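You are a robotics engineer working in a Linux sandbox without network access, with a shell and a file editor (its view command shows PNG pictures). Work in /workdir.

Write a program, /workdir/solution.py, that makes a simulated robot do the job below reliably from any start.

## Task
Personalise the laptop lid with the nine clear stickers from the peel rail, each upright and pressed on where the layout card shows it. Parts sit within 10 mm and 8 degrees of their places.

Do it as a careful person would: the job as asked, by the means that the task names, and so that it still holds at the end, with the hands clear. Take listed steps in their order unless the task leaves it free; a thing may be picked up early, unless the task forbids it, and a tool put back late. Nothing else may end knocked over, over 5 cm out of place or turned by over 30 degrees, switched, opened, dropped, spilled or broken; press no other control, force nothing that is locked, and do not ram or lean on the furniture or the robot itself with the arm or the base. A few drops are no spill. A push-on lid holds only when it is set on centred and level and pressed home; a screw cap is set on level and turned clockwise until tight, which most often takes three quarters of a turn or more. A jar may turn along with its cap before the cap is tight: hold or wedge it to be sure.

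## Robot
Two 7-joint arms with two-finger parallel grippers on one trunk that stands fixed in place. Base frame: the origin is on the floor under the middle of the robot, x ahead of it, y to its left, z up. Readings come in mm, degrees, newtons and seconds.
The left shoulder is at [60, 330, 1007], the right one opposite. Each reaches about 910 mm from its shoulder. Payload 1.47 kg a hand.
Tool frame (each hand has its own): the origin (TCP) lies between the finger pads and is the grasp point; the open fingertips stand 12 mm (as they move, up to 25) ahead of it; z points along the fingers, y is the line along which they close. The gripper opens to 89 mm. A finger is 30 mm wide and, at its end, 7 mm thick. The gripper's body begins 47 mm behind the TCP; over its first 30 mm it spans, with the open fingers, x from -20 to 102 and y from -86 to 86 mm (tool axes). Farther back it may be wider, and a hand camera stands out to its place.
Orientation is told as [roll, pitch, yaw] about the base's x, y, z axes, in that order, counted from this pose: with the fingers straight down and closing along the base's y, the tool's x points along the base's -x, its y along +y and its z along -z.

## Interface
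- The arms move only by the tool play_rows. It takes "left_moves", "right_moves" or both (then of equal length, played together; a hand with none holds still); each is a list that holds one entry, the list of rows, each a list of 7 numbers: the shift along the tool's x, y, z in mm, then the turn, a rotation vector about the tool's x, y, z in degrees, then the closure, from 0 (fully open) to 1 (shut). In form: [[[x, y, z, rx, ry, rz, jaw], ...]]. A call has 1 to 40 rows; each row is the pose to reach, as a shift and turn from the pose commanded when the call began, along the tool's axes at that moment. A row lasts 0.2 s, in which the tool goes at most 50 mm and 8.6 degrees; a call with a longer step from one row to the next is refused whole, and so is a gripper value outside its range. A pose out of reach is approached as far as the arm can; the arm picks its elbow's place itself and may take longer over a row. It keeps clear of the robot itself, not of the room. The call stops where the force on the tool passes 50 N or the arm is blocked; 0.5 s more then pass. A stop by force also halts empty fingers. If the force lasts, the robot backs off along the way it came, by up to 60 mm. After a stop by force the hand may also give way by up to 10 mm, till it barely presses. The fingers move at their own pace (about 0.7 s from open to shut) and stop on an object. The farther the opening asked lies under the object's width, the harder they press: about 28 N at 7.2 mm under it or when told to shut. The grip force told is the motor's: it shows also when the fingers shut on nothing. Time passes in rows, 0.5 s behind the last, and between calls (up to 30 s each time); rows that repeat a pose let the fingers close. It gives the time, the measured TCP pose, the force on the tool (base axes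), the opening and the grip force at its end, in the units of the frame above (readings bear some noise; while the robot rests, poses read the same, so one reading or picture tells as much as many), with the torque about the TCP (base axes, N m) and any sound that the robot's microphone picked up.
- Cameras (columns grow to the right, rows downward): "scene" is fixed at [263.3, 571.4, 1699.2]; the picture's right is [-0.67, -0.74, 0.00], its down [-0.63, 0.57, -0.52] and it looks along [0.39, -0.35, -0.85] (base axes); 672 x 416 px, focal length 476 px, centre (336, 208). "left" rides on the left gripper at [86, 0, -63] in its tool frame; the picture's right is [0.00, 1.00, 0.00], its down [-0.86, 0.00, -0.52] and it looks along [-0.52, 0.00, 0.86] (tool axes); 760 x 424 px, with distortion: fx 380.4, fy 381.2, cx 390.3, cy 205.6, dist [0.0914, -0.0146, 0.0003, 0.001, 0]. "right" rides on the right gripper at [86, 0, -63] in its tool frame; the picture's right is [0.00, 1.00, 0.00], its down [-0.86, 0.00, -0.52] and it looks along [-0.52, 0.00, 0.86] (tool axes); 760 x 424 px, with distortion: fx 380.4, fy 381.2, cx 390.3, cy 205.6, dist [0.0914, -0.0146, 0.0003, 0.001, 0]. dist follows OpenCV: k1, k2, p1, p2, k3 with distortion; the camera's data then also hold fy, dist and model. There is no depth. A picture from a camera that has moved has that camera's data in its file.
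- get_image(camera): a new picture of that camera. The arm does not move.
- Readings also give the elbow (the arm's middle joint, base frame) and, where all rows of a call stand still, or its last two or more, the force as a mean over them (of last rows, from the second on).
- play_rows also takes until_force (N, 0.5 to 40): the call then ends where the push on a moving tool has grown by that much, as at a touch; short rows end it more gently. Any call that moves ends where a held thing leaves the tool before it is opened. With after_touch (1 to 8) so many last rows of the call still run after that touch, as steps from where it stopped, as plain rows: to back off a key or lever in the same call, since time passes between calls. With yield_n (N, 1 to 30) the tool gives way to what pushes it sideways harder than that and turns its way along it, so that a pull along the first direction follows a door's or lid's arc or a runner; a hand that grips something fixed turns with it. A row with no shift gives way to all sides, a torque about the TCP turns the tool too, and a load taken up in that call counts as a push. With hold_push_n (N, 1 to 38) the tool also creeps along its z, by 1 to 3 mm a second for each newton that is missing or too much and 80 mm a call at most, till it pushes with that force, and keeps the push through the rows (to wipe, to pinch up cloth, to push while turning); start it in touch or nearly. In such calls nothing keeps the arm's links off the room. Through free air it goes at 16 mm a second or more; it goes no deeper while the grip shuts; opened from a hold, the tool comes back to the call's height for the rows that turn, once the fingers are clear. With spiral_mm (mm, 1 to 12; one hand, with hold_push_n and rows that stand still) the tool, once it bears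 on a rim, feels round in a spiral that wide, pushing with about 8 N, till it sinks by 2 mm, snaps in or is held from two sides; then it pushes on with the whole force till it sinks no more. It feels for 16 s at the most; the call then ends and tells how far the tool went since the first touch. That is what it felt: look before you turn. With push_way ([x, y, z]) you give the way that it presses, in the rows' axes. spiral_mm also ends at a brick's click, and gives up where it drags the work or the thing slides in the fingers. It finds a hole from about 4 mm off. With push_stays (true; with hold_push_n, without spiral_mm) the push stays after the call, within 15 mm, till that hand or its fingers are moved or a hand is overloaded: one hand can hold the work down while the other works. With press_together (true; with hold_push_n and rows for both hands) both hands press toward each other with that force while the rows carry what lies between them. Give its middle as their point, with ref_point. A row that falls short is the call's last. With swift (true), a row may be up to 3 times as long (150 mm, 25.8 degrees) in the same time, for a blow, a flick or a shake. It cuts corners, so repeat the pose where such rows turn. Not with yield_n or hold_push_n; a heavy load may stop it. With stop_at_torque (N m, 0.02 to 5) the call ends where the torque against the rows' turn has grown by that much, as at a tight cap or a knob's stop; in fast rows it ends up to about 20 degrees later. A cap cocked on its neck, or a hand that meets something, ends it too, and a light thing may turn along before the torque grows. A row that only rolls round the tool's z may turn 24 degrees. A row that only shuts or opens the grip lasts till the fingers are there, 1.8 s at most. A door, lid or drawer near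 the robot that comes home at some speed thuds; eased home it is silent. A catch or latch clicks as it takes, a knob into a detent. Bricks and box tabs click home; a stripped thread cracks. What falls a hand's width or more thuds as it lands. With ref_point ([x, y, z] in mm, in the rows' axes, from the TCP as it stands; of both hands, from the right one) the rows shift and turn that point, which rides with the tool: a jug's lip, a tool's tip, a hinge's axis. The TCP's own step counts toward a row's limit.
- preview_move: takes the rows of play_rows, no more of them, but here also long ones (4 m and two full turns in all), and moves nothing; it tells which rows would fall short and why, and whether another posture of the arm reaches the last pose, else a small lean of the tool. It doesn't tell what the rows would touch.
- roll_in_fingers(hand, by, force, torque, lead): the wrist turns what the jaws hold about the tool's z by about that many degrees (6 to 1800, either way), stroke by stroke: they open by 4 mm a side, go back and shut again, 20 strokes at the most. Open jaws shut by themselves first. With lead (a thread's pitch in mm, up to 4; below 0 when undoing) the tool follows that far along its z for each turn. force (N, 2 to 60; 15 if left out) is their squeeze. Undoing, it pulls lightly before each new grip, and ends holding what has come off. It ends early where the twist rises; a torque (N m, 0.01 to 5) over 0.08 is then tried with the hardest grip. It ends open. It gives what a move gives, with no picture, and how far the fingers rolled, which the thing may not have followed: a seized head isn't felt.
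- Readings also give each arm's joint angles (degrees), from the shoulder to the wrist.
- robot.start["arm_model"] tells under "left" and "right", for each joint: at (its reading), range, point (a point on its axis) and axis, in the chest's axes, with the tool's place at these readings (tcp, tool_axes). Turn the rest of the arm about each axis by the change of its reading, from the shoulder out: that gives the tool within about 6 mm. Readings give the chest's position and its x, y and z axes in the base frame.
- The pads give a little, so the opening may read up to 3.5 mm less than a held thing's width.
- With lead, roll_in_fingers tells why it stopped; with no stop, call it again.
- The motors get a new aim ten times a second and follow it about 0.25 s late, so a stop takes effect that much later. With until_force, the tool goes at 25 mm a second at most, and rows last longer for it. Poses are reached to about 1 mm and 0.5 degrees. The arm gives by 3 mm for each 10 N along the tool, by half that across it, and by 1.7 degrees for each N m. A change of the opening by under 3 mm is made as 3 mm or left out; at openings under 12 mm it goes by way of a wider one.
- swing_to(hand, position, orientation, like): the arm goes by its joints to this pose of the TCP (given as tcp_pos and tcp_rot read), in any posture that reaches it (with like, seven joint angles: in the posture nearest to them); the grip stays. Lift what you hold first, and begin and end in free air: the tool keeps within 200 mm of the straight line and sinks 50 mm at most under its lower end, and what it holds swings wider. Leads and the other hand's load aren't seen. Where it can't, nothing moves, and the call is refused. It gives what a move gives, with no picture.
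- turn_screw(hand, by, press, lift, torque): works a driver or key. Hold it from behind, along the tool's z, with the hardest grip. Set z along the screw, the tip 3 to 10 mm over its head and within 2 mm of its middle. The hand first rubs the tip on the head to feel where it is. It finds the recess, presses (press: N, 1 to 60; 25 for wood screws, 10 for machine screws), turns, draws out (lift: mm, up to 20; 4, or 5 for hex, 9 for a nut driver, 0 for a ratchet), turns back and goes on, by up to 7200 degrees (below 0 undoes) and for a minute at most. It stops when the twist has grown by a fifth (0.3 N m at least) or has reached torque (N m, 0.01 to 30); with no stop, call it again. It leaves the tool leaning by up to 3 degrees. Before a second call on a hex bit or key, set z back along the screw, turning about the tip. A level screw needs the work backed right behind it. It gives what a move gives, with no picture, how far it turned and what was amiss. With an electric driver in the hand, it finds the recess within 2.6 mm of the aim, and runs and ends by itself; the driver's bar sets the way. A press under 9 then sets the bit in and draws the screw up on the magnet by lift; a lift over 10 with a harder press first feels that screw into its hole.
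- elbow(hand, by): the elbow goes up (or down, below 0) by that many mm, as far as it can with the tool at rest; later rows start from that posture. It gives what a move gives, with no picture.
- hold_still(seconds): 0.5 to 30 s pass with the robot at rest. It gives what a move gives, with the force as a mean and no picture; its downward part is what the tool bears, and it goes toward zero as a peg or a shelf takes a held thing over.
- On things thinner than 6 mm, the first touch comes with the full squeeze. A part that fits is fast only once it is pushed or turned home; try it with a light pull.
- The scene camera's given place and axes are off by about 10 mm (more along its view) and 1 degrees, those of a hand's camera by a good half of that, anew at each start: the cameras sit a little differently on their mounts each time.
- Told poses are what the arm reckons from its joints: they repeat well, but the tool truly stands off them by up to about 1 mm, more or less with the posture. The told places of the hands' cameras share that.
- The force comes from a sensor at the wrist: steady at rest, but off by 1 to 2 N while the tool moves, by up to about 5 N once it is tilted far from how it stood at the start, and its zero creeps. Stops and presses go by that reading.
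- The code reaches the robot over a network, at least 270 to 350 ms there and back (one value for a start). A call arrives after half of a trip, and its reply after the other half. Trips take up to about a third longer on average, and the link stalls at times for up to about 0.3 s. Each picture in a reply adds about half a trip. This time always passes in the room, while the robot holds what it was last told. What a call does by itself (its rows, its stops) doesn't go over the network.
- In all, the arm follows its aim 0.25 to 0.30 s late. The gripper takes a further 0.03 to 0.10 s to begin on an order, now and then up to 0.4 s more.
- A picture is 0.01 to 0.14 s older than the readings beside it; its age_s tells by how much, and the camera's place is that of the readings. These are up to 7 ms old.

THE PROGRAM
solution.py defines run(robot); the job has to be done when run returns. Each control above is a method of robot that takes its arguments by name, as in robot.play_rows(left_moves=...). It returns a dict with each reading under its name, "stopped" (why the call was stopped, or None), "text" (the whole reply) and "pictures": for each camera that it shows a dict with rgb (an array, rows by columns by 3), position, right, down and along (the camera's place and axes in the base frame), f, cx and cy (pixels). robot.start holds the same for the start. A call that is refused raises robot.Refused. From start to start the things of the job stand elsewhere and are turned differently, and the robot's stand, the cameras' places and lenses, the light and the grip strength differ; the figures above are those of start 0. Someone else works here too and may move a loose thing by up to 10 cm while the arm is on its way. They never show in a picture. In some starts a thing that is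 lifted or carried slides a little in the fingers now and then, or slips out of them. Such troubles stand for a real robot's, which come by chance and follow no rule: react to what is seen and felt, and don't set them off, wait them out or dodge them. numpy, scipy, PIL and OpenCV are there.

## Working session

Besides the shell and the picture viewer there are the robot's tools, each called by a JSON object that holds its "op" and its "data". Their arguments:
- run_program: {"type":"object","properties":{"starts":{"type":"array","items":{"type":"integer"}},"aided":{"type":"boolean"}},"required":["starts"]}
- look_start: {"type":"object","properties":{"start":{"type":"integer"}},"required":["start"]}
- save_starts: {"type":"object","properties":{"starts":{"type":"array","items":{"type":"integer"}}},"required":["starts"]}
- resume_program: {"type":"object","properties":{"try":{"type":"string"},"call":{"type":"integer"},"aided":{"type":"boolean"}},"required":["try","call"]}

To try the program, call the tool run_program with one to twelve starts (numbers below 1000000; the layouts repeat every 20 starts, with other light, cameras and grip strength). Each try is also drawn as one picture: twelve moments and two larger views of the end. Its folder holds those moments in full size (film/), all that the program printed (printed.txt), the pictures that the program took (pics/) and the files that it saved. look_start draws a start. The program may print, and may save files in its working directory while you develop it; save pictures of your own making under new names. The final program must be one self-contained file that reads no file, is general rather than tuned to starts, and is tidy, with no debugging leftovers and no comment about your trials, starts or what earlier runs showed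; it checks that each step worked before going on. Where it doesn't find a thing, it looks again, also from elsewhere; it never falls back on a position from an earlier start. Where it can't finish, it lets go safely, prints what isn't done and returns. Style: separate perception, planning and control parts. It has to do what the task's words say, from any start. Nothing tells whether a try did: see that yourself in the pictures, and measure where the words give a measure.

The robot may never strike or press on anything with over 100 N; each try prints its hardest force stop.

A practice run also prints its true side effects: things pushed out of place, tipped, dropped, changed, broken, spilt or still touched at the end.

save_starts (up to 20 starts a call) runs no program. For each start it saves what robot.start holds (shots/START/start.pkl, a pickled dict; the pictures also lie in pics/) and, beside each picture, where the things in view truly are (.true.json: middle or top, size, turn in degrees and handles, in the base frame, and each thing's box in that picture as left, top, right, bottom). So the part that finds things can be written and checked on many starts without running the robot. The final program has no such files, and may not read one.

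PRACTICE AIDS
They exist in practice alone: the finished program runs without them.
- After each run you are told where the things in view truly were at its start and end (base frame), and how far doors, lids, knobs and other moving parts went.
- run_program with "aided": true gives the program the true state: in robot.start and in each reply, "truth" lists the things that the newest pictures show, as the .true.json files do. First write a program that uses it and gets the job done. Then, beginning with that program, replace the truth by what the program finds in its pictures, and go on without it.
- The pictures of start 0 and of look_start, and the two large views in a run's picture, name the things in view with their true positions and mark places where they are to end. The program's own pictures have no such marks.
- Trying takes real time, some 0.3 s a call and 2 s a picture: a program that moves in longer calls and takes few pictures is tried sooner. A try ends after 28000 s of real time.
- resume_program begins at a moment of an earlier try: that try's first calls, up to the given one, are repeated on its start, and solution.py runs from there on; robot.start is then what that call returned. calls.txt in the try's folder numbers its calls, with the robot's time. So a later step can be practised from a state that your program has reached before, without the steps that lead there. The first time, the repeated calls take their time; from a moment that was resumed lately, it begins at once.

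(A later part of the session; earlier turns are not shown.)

```bash
cd /workdir/dev; ls; wc -l src/*; cat mk2.sh; cat src/10_geometry.py
```

```text
d1.py
e1.py
e10.py
e11.py
e12.py
e13.py
e14.py
e2.py
e3.py
e4.py
e5.py
e6.py
e7.py
e8.py
e9.py
ed.py
ev.py
exp.py
kin.py
layouts.py
lib.py
mk.sh
mk2.sh
mont.py
reach.py
rp.py
show.py
spy.py
src
sum.sh
t1.py
t10.py
t11.py
t12.py
t13.py
t14.py
t15.py
t2.py
t3.py
t4.py
t5.py
t6.py
t7.py
t8.py
t9.py
vis.py
  173 src/10_geometry.py
  100 src/20_picture.py
   71 src/25_features.py
  206 src/30_card.py
   72 src/35_rail.py
  139 src/40_plan.py
  116 src/50_control.py
  312 src/60_task.py
 1189 total
#!/bin/bash
cat /workdir/dev/src/*.py "$@" > /workdir/solution.py
"""Put the clear stickers from the peel rail on the laptop lid, as the layout card shows them.

The left hand's camera reads the card and ties it to the lid by the print that both show. Each
sticker is pinched at its overhanging end, peeled off, rolled down on its place, released under
pressure and rubbed flat. Where the left arm cannot do both the pick and the laying, the right hand
peels the sticker and hands it over.
"""
import itertools
from collections import Counter
from dataclasses import dataclass

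import cv2
import numpy as np
from scipy.ndimage import maximum_filter1d
from scipy.optimize import least_squares, linear_sum_assignment
from scipy.spatial.transform import Rotation

# ----------------------------------------------------------------------------
# Dimensions and geometry (mm, degrees, newtons; base frame unless stated)
# ----------------------------------------------------------------------------

UP = np.array([0.0, 0.0, 1.0])
FINGERS_DOWN = np.diag([-1.0, 1.0, -1.0])       # tool axes at roll = pitch = yaw = 0
FINGERTIP = 24.2                                # from the TCP to the nearly shut tips
FINGER_THICKNESS = 7.0
FULL_OPENING = 89.0
SHOULDER_CLEARANCE = 262.0                      # of a wrist from the other arm's shoulder
CAMERA_SEAT = np.array([86.0, 0.0, -63.0])      # hand camera, tool frame
CAMERA_CLEAR_RAY = np.array([-0.40, 0.0, 0.917])

STICKER_COUNT = 9
STICKER_LENGTH = 52.0
STICKER_WIDTH = 38.0
TAB = STICKER_LENGTH / 3                        # the end part that folds up in the fingers
GRIP_DEPTH = 13.5                               # how much of the tab the fingers take
PLACE_TOLERANCE = (10.0, 8.0)
WORK_HEIGHT = 790.0                             # rough level of lid and rail, for the first search
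CARD_FACING = np.array([-0.88, 0.0, 0.475])     # rough normal of a card that leans back and faces the robot


class Trouble(Exception):
    """A step did not work out."""


def turn(axis, degrees):
    return Rotation.from_euler(axis, degrees, degrees=True).as_matrix()


def heading_vector(heading):
    return turn("z", heading)[:, 0]


def heading_of(vector):
    return float(np.degrees(np.arctan2(vector[1], vector[0])))


def wrapped(degrees):
    return (degrees + 180.0) % 360.0 - 180.0


def hand_axes(heading, dip, spin):
    """Fingers point along `heading`, `dip` below level.

    `spin` puts the camera behind (0), to the right (90), ahead (180) or to the left (-90).
    """
    return turn("z", heading) @ turn("y", dip - 90) @ turn("z", spin) @ FINGERS_DOWN


@dataclass
class Pose:
    position: np.ndarray
    axes: np.ndarray

    def shifted(self, shift):
        return Pose(self.position + shift, self.axes)

    def turn_to(self, other):
        """Rotation vector to the other pose, in this pose's axes."""
        return Rotation.from_matrix(self.axes.T @ other.axes).as_rotvec(degrees=True)

    def is_near(self, other, mm, degrees):
        return (np.linalg.norm(other.position - self.position) < mm
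                and np.linalg.norm(self.turn_to(other)) < degrees)


@dataclass
class Spot:
    """A place on a level surface, with the heading that is 'up' for what lies there."""
    position: np.ndarray
    heading: float

    def point(self, ahead, left):
        return self.position + turn("z", self.heading) @ [ahead, left, 0.0]

    def moved(self, ahead, left, degrees=0.0):
        return Spot(self.point(ahead, left), wrapped(self.heading + degrees))

    def offset_of(self, other):
        """(ahead, left, degrees) that lead from this spot to the other."""
        ahead, left, _ = turn("z", -self.heading) @ (other.position - self.position)
        return np.array([ahead, left, wrapped(other.heading - self.heading)])

    def is_near(self, other, mm, degrees):
        offset = self.offset_of(other)
        return np.hypot(*offset[:2]) < mm and abs(offset[2]) < degrees


class Kinematics:
    """The joints of one arm, from the model that the robot tells."""

    def __init__(self, start, side):
        model = start["arm_model"][side]
        chest, origin = np.array(start["chest axes"]).T, np.array(start["chest position"])
        self.rest = np.array(model["at"], float)
        self.limits = np.array(model["range"], float)
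        self.limits[3, 0] = 28.0        # the elbow is never stretched out
        self.limits[5, 0] = 0.0         # the wrist bends one way only, so that no move has to flip it
        self.points = np.array(model["point"]) @ chest.T + origin
        self.other_shoulder = self.points[1] * [1, -1, 1]
        axes = np.array(model["axis"]) @ chest.T
        self.axes = axes / np.linalg.norm(axes, axis=1, keepdims=True)
        tool_axes = Rotation.from_matrix(chest @ np.array(model["tool_axes"]).T).as_matrix()
        self.tool = Pose(chest @ model["tcp"] + origin, tool_axes)

    def forward(self, joints):
        """The tool's pose, the Jacobian (turns weighted as a 300 mm lever) and the wrist's place."""
        turns = Rotation.from_rotvec(self.axes * (joints - self.rest)[:, None], degrees=True).as_matrix()
        rotation, shift = np.eye(3), np.zeros(3)
        points, axes = np.empty((7, 3)), np.empty((7, 3))
        for i in range(7):
            points[i], axes[i] = rotation @ self.points[i] + shift, rotation @ self.axes[i]
            rotation = rotation @ turns[i]
            shift = points[i] - rotation @ self.points[i]
        pose = Pose(rotation @ self.tool.position + shift, rotation @ self.tool.axes)
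        return pose, np.vstack([np.cross(axes, pose.position - points).T, 300 * axes.T]), points[5]

    def solve(self, goal, seed):
        """Joint angles for a pose, by damped least squares from a seed; or None."""
        joints, (lowest, highest) = np.array(seed, float), (self.limits + [8, -8]).T
        for _ in range(40):
            pose, jacobian, wrist = self.forward(joints)
            error = np.r_[goal.position - pose.position, 300 * cv2.Rodrigues(goal.axes @ pose.axes.T)[0].ravel()]
            if np.abs(error).max() < 0.5:
                return joints if np.linalg.norm(wrist - self.other_shoulder) > SHOULDER_CLEARANCE else None
            for _ in range(2):
                step = np.degrees(jacobian.T @ np.linalg.solve(jacobian @ jacobian.T + 100 * np.eye(6), error))
                jacobian[:, np.where(step > 0, joints >= highest, joints <= lowest)] = 0
            joints = np.clip(joints + step * 30 / max(np.abs(step).max(), 30), lowest, highest)
        return None

    def strain(self, joints):
        """Low for postures far from the joints' ends and from singularities, with the elbow up."""
        room = np.minimum(joints - self.limits[:, 0], self.limits[:, 1] - joints)
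        dexterity = np.linalg.svd(self.forward(joints)[1], compute_uv=False)[-1]
        return np.sum((15 / room) ** 2) + (60 / dexterity) ** 2 + (joints[2] / 50) ** 2

    def posture(self, poses, current=None):
        """Easiest joint angles at the first pose from which the others follow, or None."""
        base = heading_of(poses[0].position - self.points[1]) * self.axes[0, 2]
        best, lowest = None, np.inf
        for wrist, roll in itertools.product((-140, -70, 0, 70, 140), (-110, 0, 110)):
            chain = [np.array([base, 10, 0, 110, wrist, 60 - abs(wrist) / 4, roll], float)]
            for pose in poses:
                chain.append(self.solve(pose, chain[-1]))
                if chain[-1] is None:
                    break
            else:
                cost = max(self.strain(joints) for joints in chain[1:])
                if current is not None:
                    cost += np.abs(chain[1] - current).max() / 150
                if cost < lowest:
                    best, lowest = chain[1], cost
        return best
```

```bash
cd /workdir/dev; cat src/40_plan.py src/50_control.py
```

```text
# ----------------------------------------------------------------------------
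# Planning
# ----------------------------------------------------------------------------

PICK_DIPS = (30, 42)
LAY_DIPS = (95, 92, 100, 105, 110)      # past upright, so that the leading finger lands on the sticker first
MAKESHIFT_LAY_DIPS = (88, 84, 80, 75, 70)
RIGHT_ARM_REST = Pose(np.array([180.0, -830.0, 1070.0]), hand_axes(-80, 90, -90))
MEETING_PLACE = np.array([430.0, 0.0, 1020.0])

# First looks over the table: point looked at, distance, heading of the hand.
CARD_SEARCH = (([740, 310], 520, 0), ([740, 450], 560, 15), ([760, 80], 560, -10), ([720, -200], 560, -30))
RAIL_SEARCH = (([610, -130], 450, -20), ([640, -230], 540, -30), ([520, -80], 540, -20), ([650, 150], 560, 0))

# Views that calibrate the camera over the lid: distance, dip, spin, how far off the middle of the picture.
CALIBRATION_VIEWS = ((300, 80, 25, 0.0), (250, 75, 90, 0.4), (170, 85, 90, -0.5),
                     (260, 62, 180, 0.0), (180, 65, 180, 0.4), (210, 75, 250, 0.5))


def view_of(target, distance, axes, aside=0.0):
    """The pose from which the hand's camera sees the target past the fingers."""
    return Pose(target - axes @ (CAMERA_SEAT + distance * (CAMERA_CLEAR_RAY + [0, aside, 0])), axes)


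def views_of(target, distance, heading, dip, spin, aside=0.0):
    """That pose and stand-ins for it, for the case that it is out of reach."""
    return [view_of(target, distance + lean * 2, hand_axes(heading, dip - lean, spin + more), aside)
            for lean in (0, 10, 20, 30) for more in (0, 12, 25)]


def rail_views(line, left_end, right_end):
    """Choices of poses for close views of a row that reaches so far to the left and right of `line`."""
    middle, quarter = (left_end + right_end) / 2, (left_end - right_end) / 4
    return [views_of(line.point(0, middle + quarter), 250, line.heading, 90, 10),
            views_of(line.point(0, middle - quarter), 270, line.heading - 25, 85, 25),
            views_of(line.point(0, middle - 1.5 * quarter), 300, line.heading - 60, 65, 25)]


def lid_views(point):
    """Choices of poses for wide views of a point on the lid, from several sides on account of glare."""
    return [views_of(point, distance, 0, dip, spin) for distance, dip, spin in ((400, 70, 180), (300, 70, 20), (300, 80, 90))]


def fingertips_at(point, axes):
    return Pose(point - FINGERTIP * axes[:, 2], axes)


def fold_of(sticker):
    """Where the tab at the near end of a sticker folds up."""
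    return sticker.moved(TAB - STICKER_LENGTH / 2, 0)


def pinch_pose(fold, dip, spin, depth=GRIP_DEPTH):
    """The hand's pose when it holds the tab that rises from this fold."""
    axes = hand_axes(fold.heading, dip, spin)
    return fingertips_at(fold.position - (TAB - depth) * axes[:, 2], axes)


class Peel:
    """The way to pinch the end of a sticker that overhangs the rail, and to peel it off."""

    def __init__(self, sticker, dip, spin):
        creep = (dip - PICK_DIPS[0]) / 6        # a steeper pinch draws the tab out a little as it shuts
        self.sticker, grip = sticker, pinch_pose(fold_of(sticker), dip, spin, GRIP_DEPTH + creep)
        along, ahead = grip.axes[:, 2], heading_vector(sticker.heading)
        self.ready = grip.shifted(35 * UP - 45 * along)
        self.entry = self.ready.shifted(50 * UP)
        self.approach = [grip.shifted(-back * along) for back in (30, 15, 0, 0, 0)]
        self.lift = [grip.shifted(up * UP + on * ahead) for up, on in ((5, 0), (15, 3), (40, 10), (80, 10), (115, -10))]
        self.key_poses = [self.entry, grip, self.lift[-1]]


def meeting_poses(side):
    """A hand's poses before and at a hand-over; the sticker stands on edge, so that it cannot droop."""
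    axes = hand_axes(90, 5, 180) if side == "right" else hand_axes(-90, -5, 180)
    meeting = fingertips_at(MEETING_PLACE - (STICKER_LENGTH / 2 - GRIP_DEPTH) * axes[:, 2], axes)
    return [meeting.shifted(-90 * axes[:, 2]), meeting]


@dataclass(frozen=True)
class Fetch:
    """Which hand peels a sticker, and how. After a hand-over the left hand holds it by its upper end."""
    side: str
    dip: float
    spin: float

    @property
    def by_top(self):
        return self.side == "right"

    @property
    def free_rows(self):
        """The rows of the motif that the left hand's fingers leave in view."""
        half = round(STICKER_LENGTH * Motif.SCALE / 2)
        return slice(half, None) if self.by_top else slice(half)


class LayDown:
    """The way to roll a sticker down from its free end, so that no part of it is dragged over the lid."""

    def __init__(self, place, fetch, dip, lid):
        lying = place.moved(0, 0, 180) if fetch.by_top else place
        self.ahead = ahead = heading_vector(lying.heading)
        self.down = down = pinch_pose(fold_of(lying), dip, -fetch.spin if fetch.by_top else fetch.spin)
        arc = []
        for share in np.linspace(1, 0, 8)[:-1]:
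            slopes = np.radians([72 * share, (144 * share + dip) / 3])
            lead = (3 + max(dip - 90, 0)) * share
            arc.append(down.shifted((TAB * (2 - np.cos(slopes).sum()) + lead) * ahead + TAB * np.sin(slopes).sum() * UP))
        lead_in = UP + (1 + max(dip - 90, 0) / 8) * ahead
        self.outlook = view_of(lid.position, 270, turn("y", -10) @ down.axes)
        self.hover = down.shifted(90 * UP + 30 * ahead)
        self.roll = [arc[0].shifted(gap * lead_in) for gap in (8, 8, 4)] + arc
        self.roll += [down.shifted(gap * UP + on * ahead) for gap, on in ((9, 2), (5, 0), (2, 0))]
        self.key_poses = [self.outlook, self.hover, self.roll[0], down, down.shifted(-30 * ahead)]

        # The lower edge of the shut fingertips rubs the middle of the sticker, then its whole face.
        edge, end, side = np.sign(dip - 90) * FINGER_THICKNESS, STICKER_LENGTH / 2 - 4, 4
        stops = ((0, 0), (end, 0), (end, side), (-end, side), (-end, -side), (end, -side))
        self.strokes = [fingertips_at(lying.point(on - edge, left), down.axes) for on, left in stops]


def plan_lay_down(kinematics, place, fetch, lid, dips=LAY_DIPS):
    """The first way to lay the sticker that the arm can reach, or None."""
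    ways = (LayDown(place, fetch, dip, lid) for dip in dips)
    return next((way for way in ways if kinematics.posture(way.key_poses) is not None), None)


def plan_fetch(kinematics, sticker, place, lid, ruled_out):
    """The simplest way to get a sticker into the left hand such that it can then be laid."""
    for lay_dips in (LAY_DIPS, MAKESHIFT_LAY_DIPS):
        for side, spin, dip in itertools.product(("left", "right"), (90, -90), PICK_DIPS):
            fetch = Fetch(side, dip, spin)
            if (fetch not in ruled_out and kinematics[side].posture(Peel(sticker, dip, spin).key_poses) is not None
                    and plan_lay_down(kinematics["left"], place, fetch, lid, lay_dips) is not None):
                return fetch
    raise Trouble("neither hand can reach it")


# ----------------------------------------------------------------------------
# Control
# ----------------------------------------------------------------------------

class OutOfReach(Trouble):
    """An arm did not get to a pose."""


class Arm:
    """Moves one hand in base-frame poses; `readings` are the robot's latest, shared by both arms."""

    def __init__(self, robot, side, readings):
        self.robot, self.side, self.readings = robot, side, readings
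        self.kinematics = Kinematics(robot.start, side)
        self.mount = Mount()
        self.opening = FULL_OPENING

    def reading(self, name):
        return self.readings[f"{self.side}_{name}"]

    @property
    def pose(self):
        return Pose(np.array(self.reading("tcp_pos"), float), turn("xyz", self.reading("tcp_rot")) @ FINGERS_DOWN)

    @property
    def joints(self):
        return np.array(self.reading("joint angles"), float)

    def holds_film(self):
        return self.opening == 0 and self.reading("width") > 0.15

    def photograph(self):
        return Picture(self.robot.get_image(camera=self.side)["pictures"][self.side], self.mount)

    def command(self, control, **arguments):
        try:
            self.readings.update(control(**arguments))
        except self.robot.Refused as refusal:
            raise OutOfReach(f"a move of the {self.side} arm was refused ({refusal})") from refusal

    def follow(self, way, step=40.0, opening=None, **options):
        """Go through the poses of `way` in rows of at most `step`, while the fingers go to `opening`."""
        opening = self.opening if opening is None else opening
        start = last = self.pose
        rows = []
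        for goal in way:
            shift, rotation = goal.position - last.position, last.turn_to(goal)
            count = int(max(np.linalg.norm(shift) / step, np.linalg.norm(rotation) / 8)) + 1
            for share in np.arange(1, count + 1) / count:
                here = Pose(last.position + share * shift,
                            last.axes @ Rotation.from_rotvec(share * rotation, degrees=True).as_matrix())
                rows.append([*(start.axes.T @ (here.position - start.position)).tolist(),
                             *start.turn_to(here).tolist(), 1 - opening / FULL_OPENING])
            last = goal
        self.command(self.robot.play_rows, **{f"{self.side}_moves": [rows]}, **options)
        self.opening = opening

    def press(self, force, way=None, **options):
        """Push straight down with that force, on the spot or along `way`."""
        self.follow(way or [self.pose] * 7, hold_push_n=force, push_way=(self.pose.axes.T @ -UP).tolist(), **options)

    def stroke(self, force, way, step):
        """Push down along `way`, taken level from where the hand is; what a stop cuts short is made up."""
        for _ in range(3):
            self.press(force, [pose.shifted((self.pose.position[2] - pose.position[2]) * UP) for pose in way], step=step)
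            if np.linalg.norm((self.pose.position - way[-1].position)[:2]) < 4:
                return

    def move(self, way, step=40.0):
        """Follow `way` through free air and make sure that the hand has come to its end."""
        self.follow(way, step)
        for _ in range(2):
            if not self.pose.is_near(way[-1], 1.5, 1) and self.pose.is_near(way[-1], 25, 8) and not self.is_pushing():
                self.follow([way[-1]] * 2)
        if not self.pose.is_near(way[-1], 4, 2):
            raise OutOfReach(f"the {self.side} hand did not reach its pose")

    def is_pushing(self):
        return np.linalg.norm(self.reading("wrist_force")) > 10

    def rise_to(self, height):
        if self.pose.position[2] < height:
            self.follow([self.pose.shifted((height - self.pose.position[2]) * UP)], step=20)

    def set_opening(self, opening):
        if opening != self.opening:
            self.follow([self.pose], opening=opening)

    def first_reachable(self, poses):
        return next((pose for pose in poses if self.kinematics.posture([pose]) is not None), poses[-1])

    def travel(self, poses):
        """Go through free air to the first pose, in a posture from which the others can follow."""
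        posture = self.kinematics.posture(poses, self.joints)
        if posture is None:
            raise OutOfReach(f"a pose is out of the {self.side} arm's reach")
        self.swing(poses[0], posture)
        if not self.pose.is_near(poses[0], 4, 2):
            self.move(poses[:1])

    def swing(self, goal, posture, splits=2):
        """Swing by the joints; a swing that is too wide for one go is made in halves."""
        angles = Rotation.from_matrix(goal.axes @ FINGERS_DOWN).as_euler("xyz", degrees=True)
        try:
            self.command(self.robot.swing_to, hand=self.side, position=goal.position.tolist(),
                         orientation=angles.tolist(), like=posture.tolist())
        except OutOfReach:
            if not splits:
                return self.move([goal])
            halfway = (self.joints + posture) / 2
            stop = self.kinematics.forward(halfway)[0]
            stop.position[2] = max(stop.position[2], goal.position[2], self.pose.position[2])
            self.swing(stop, halfway, splits - 1)
            self.swing(goal, posture, splits - 1)
```

```bash
cd /workdir/dev; cat src/60_task.py
```

```text
ATTEMPTS = 5
CLEAR_HEIGHT = WORK_HEIGHT + 130
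PINCH_OPENING = 38.0
RELEASE_OPENING = 16.0
TOUCH_FORCE = 5.0
TACK_FORCE = 12.0
WIPE_FORCE = 8.0
RUB_FORCE = 15.0


class Job:
    def __init__(self, robot):
        readings = dict(robot.start)
        self.left, self.right = Arm(robot, "left", readings), Arm(robot, "right", readings)
        self.arms = {"left": self.left, "right": self.right}
        self.lid = None
        self.motifs = []
        self.on_rail = {}           # motif: its spot, as last seen
        self.laid = set()
        self.ruled_out = set()      # ways to fetch that an arm did not manage
        self.last_peel = None       # arm and way

    # Looking

    def look(self, choices):
        self.left.travel([self.left.first_reachable(choices)])
        return self.left.photograph()

    def study_lid_and_card(self):
        """Find the card and the lid, calibrate the camera over the lid, and read the layout."""
        trouble = Trouble("no layout card was found")
        for attempt, (point, distance, heading) in enumerate(2 * CARD_SEARCH):
            try:
                self.left.rise_to(CLEAR_HEIGHT)
                self.left.set_opening(FULL_OPENING)
                overview = self.look(views_of(np.r_[point, WORK_HEIGHT], distance, heading, 85, 15))
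                card = find_card(overview)
                if card is not None:
                    return self.read_card(overview, card, 270 + 15 * attempt)
            except Trouble as error:
                trouble = error
        raise trouble

    def read_card(self, overview, rough_card, distance):
        sides = [self.look(views_of(rough_card, distance + 20, heading, 68, 10)) for heading in (-22, 22)]
        card = fit_card(sides, rough_card)
        middle = overview.hits([overview.project(rough_card)], card.centre, card.normal)[0]
        front = self.look(views_of(middle, distance, heading_of(-card.normal), 60, 0))

        rough_print = find_print(front, card, overview)
        if rough_print is None:
            wider = self.look(views_of(np.r_[middle[:2] - [250, 0], WORK_HEIGHT], 560, 0, 90, 15))
            rough_print = find_print(front, card, wider)
        if rough_print is None:
            raise Trouble("the lid that the card shows was not found")
        views = [self.look(views_of(rough_print, reach, 0, dip, spin, aside))
                 for reach, dip, spin, aside in CALIBRATION_VIEWS]
        on_lid = self.feel_lid(np.r_[rough_print[:2], calibrate(self.left.mount, views, rough_print)])
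        calibrate(self.left.mount, views, on_lid, height_known=True)
        self.lid = Lid(views[3], on_lid, front, fit_card(sides + [front], middle))
        self.motifs = read_layout(front, self.lid)

    def feel_lid(self, point):
        """The point at the height where the fingertips meet the lid."""
        arm, touch = self.left, fingertips_at(point, hand_axes(0, 90, 90))
        arm.set_opening(0)
        arm.travel([touch.shifted(100 * UP), touch])
        arm.move([touch.shifted(40 * UP), touch.shifted(10 * UP)], step=20)
        arm.press(TOUCH_FORCE, [arm.pose] * 12)
        error = arm.pose.position[2] - touch.position[2]
        arm.rise_to(CLEAR_HEIGHT)
        if abs(error) > 8:
            raise Trouble("the lid is not at the height where it was seen")
        return point + error * UP

    def survey_rail(self, motifs):
        """Find those stickers on the rail; looks from elsewhere while some stay unseen."""
        self.on_rail = {}
        self.left.set_opening(FULL_OPENING)
        for point, distance, heading in RAIL_SEARCH:
            try:
                overview = self.look(views_of(np.r_[point, WORK_HEIGHT], distance, heading, 85, 20))
                rough = list(find_row(overview, motifs, self.lid).values())
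                if rough:
                    lefts = [rough[0].offset_of(spot)[1] for spot in rough]
                    views = [self.look(choices) for choices in rail_views(rough[0], max(lefts), min(lefts))]
                    self.on_rail = max(measure_row(views, motifs, rough[0]), self.on_rail, key=len)
            except Trouble:
                continue
            if len(self.on_rail) == len(motifs):
                return

    def track_lid(self, picture, reach=120):
        """Take over the lid's place from a picture; tells whether the picture showed it."""
        spot = self.lid.locate(picture, reach)
        if spot is not None and not spot.is_near(self.lid.spot, 1.5, 0.7):
            self.lid.spot = spot
        return spot is not None

    def search_lid(self):
        if not any(self.track_lid(self.look(choices), 220) for choices in lid_views(self.lid.spot.position)):
            raise Trouble("the lid was not found again")

    def unconfirmed(self, motifs):
        """Those stickers that no look, from here or from other sides, shows lying at their places."""
        missing = list(motifs)

        def tick_off(picture):
            self.track_lid(picture)
            missing[:] = [motif for motif in missing if not lies_in_place(picture, motif, self.lid.place_of(motif))]

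        tick_off(self.left.photograph())
        for motif in motifs:
            for choices in lid_views(self.lid.place_of(motif).position):
                if motif in missing:
                    tick_off(self.look(choices))
        return missing

    # Fetching

    def fetch(self, motif, leeway):
        """Get a sticker from the rail into the left hand."""
        sticker = self.on_rail[motif]
        fetch = plan_fetch({side: arm.kinematics for side, arm in self.arms.items()}, sticker,
                           self.lid.place_of(motif), self.lid.spot, self.ruled_out)
        try:
            self.peel(self.arms[fetch.side], motif, Peel(sticker, fetch.dip, fetch.spin), leeway)
        except OutOfReach:
            self.ruled_out.add(fetch)
            raise
        del self.on_rail[motif]
        if fetch.side == "right":
            self.hand_over(self.right, self.left)
            self.right.travel([RIGHT_ARM_REST])
        return fetch

    def peel(self, arm, motif, way, leeway):
        """Pinch the sticker and lift it off the rail, if a last look shows it within `leeway` of its spot."""
        sticker = way.sticker
        if arm is self.right:
            self.left.set_opening(FULL_OPENING)
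            self.left.travel([self.left.first_reachable(views_of(sticker.position, 340, sticker.heading - 75, 60, 10))])
        arm.set_opening(PINCH_OPENING)
        arm.travel(way.key_poses)
        arm.move([way.ready])
        score, seen = match_motif(self.left.photograph(), motif, sticker, 14)
        if score < GOOD_MATCH - 0.02 * leeway or not seen.is_near(sticker, leeway, 1):
            raise Trouble("it no longer lies where it was seen")
        arm.move(way.approach)
        arm.set_opening(0)
        self.last_peel = arm, way
        arm.move(way.lift)
        if not arm.holds_film():
            raise Trouble("the fingers missed it")

    def hand_over(self, giver, taker):
        (giver_back, give), (taker_back, take) = meeting_poses(giver.side), meeting_poses(taker.side)
        taker.set_opening(PINCH_OPENING)
        taker.travel([taker_back, take])
        giver.travel([giver_back, give])
        giver.move([give])
        for opening in (PINCH_OPENING, 60, FULL_OPENING):
            if not giver.holds_film():
                raise Trouble(f"it slipped out of the {giver.side} hand")
            taker.set_opening(opening)
            taker.move([take, take])
            taker.set_opening(0)
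            if taker.holds_film():
                giver.set_opening(PINCH_OPENING)
                return giver.move([giver_back], step=15)
            taker.set_opening(opening)
            taker.move([taker_back])
        raise Trouble(f"the {taker.side} hand missed it")

    def put_back(self):
        """Return the sticker in hand to where it was peeled off."""
        arm, way = self.last_peel
        if not arm.holds_film():
            self.hand_over(self.left, arm)
        arm.travel(way.key_poses[::-1])
        arm.move(way.lift[::-1] + way.approach[-1:], step=20)
        arm.set_opening(PINCH_OPENING)
        arm.move(way.approach[::-1] + [way.ready, way.entry], step=15)

    # Placing

    def plan_laying(self, motif, fetch, correction):
        place = self.lid.place_of(motif).moved(*correction)
        way = plan_lay_down(self.left.kinematics, place, fetch, self.lid.spot, LAY_DIPS + MAKESHIFT_LAY_DIPS)
        if way is None:
            raise Trouble("its place is out of reach")
        return way

    def hover_over(self, motif, fetch, correction):
        """Bring the sticker over its place, with looks at the lid on the way; gives the way down."""
        arm = self.left
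        for _ in range(ATTEMPTS):
            lid, way = self.lid.spot, self.plan_laying(motif, fetch, correction)
            arm.travel(way.key_poses)
            if not self.track_lid(arm.photograph()):
                self.search_lid()
            elif self.lid.spot.is_near(lid, 10, 4):
                arm.move([way.hover])
                self.track_lid(arm.photograph())
                if self.lid.spot is lid:
                    return way
                arm.rise_to(way.outlook.position[2])
        raise Trouble("the lid does not keep still")

    def lay(self, motif, fetch):
        """Lay the sticker on its place; while the fingers still hold it, a look tells whether to lay it anew."""
        arm, correction = self.left, np.zeros(2)
        for attempts_left in (2, 1, 0):
            way = self.hover_over(motif, fetch, correction)
            if not arm.holds_film():
                raise Trouble("it slipped out of the fingers")
            arm.move(way.roll[:2])
            arm.follow(way.roll[2:], until_force=TACK_FORCE)
            if not arm.pose.is_near(way.down, 10, 3):
                raise Trouble("it did not come down on the lid")
            place = self.lid.place_of(motif)
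            score, seen = match_motif(arm.photograph(), motif, place, 15, range(-9, 10, 3), fetch.free_rows)
            offset = place.offset_of(seen)[:2]
            if score < GOOD_MATCH or np.linalg.norm(offset) < 5 or not attempts_left:
                return way
            correction -= offset
            arm.move(way.roll[::-1] + [way.hover])

    def release(self, way):
        """Open under pressure, so that the leading finger pins the sticker, and wipe the tab down with it."""
        arm = self.left
        arm.press(TACK_FORCE)
        arm.press(TACK_FORCE, [arm.pose.shifted(6 * way.ahead)] * 4, opening=RELEASE_OPENING)
        arm.stroke(WIPE_FORCE, [way.down.shifted(-26 * way.ahead)], step=3)
        arm.follow([arm.pose.shifted(24 * UP - 5 * way.ahead)], step=8)
        arm.set_opening(0)
        if arm.holds_film():
            raise Trouble("it stuck to the fingers")

    def rub_down(self, way):
        arm, (middle, *strokes) = self.left, way.strokes
        arm.move([middle.shifted(18 * UP), middle.shifted(4 * UP)], step=15)
        arm.press(RUB_FORCE)
        arm.stroke(RUB_FORCE, strokes, step=5)
        arm.move([arm.pose.shifted(25 * UP), way.hover], step=30)

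    def apply(self, motif, leeway):
        fetch = self.fetch(motif, leeway)
        way = self.lay(motif, fetch)
        self.release(way)
        self.laid.add(motif)
        self.rub_down(way)
        if self.unconfirmed([motif]):
            self.rub_down(self.hover_over(motif, fetch, np.zeros(2)))
        self.left.rise_to(CLEAR_HEIGHT + 30)

    # The whole job

    def recover(self):
        """Get both hands clear and empty."""
        for arm in self.arms.values():
            arm.rise_to(CLEAR_HEIGHT)
        if any(arm.holds_film() for arm in self.arms.values()):
            self.put_back()
        if not self.right.pose.is_near(RIGHT_ARM_REST, 30, 30):
            self.right.travel([RIGHT_ARM_REST])

    def apply_all(self):
        setbacks = Counter()
        while waiting := [motif for motif in self.motifs if motif not in self.laid and setbacks[motif] < ATTEMPTS]:
            if not self.on_rail.keys() & waiting:
                self.survey_rail([motif for motif in self.motifs if motif not in self.laid])
            if not self.on_rail.keys() & waiting:
                raise Trouble(f"{len(waiting)} of the stickers were not found on the rail")
            motif = min(self.on_rail.keys() & waiting, key=lambda motif: self.on_rail[motif].position[1])
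            try:
                self.apply(motif, leeway=4 + 2 * setbacks[motif])
                self.ruled_out.clear()
            except Trouble as trouble:
                print(f"Setback with {motif}: {trouble}.")
                setbacks[motif] += 1
                if motif not in self.on_rail or not isinstance(trouble, OutOfReach):
                    self.on_rail = {}
                self.recover()

    def do(self):
        try:
            self.right.travel([RIGHT_ARM_REST])
            self.study_lid_and_card()
            self.apply_all()
        except Trouble as trouble:
            print(f"Cannot go on: {trouble}.")
        for arm in self.arms.values():
            arm.rise_to(CLEAR_HEIGHT)
        if not self.laid:
            raise Trouble("no sticker was put on")
        self.search_lid()
        laid = [motif for motif in self.motifs if motif in self.laid]
        faults = ([f"{motif} was not put on" for motif in self.motifs if motif not in laid]
                  + [f"{motif} is not seen at its place" for motif in self.unconfirmed(laid)])
        if faults:
            raise Trouble("; ".join(faults))


def run(robot):
    try:
        Job(robot).do()
        print(f"Done: all {STICKER_COUNT} stickers are pressed on where the card shows them.")
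    except Trouble as trouble:
        print(f"Not done: {trouble}.")
```

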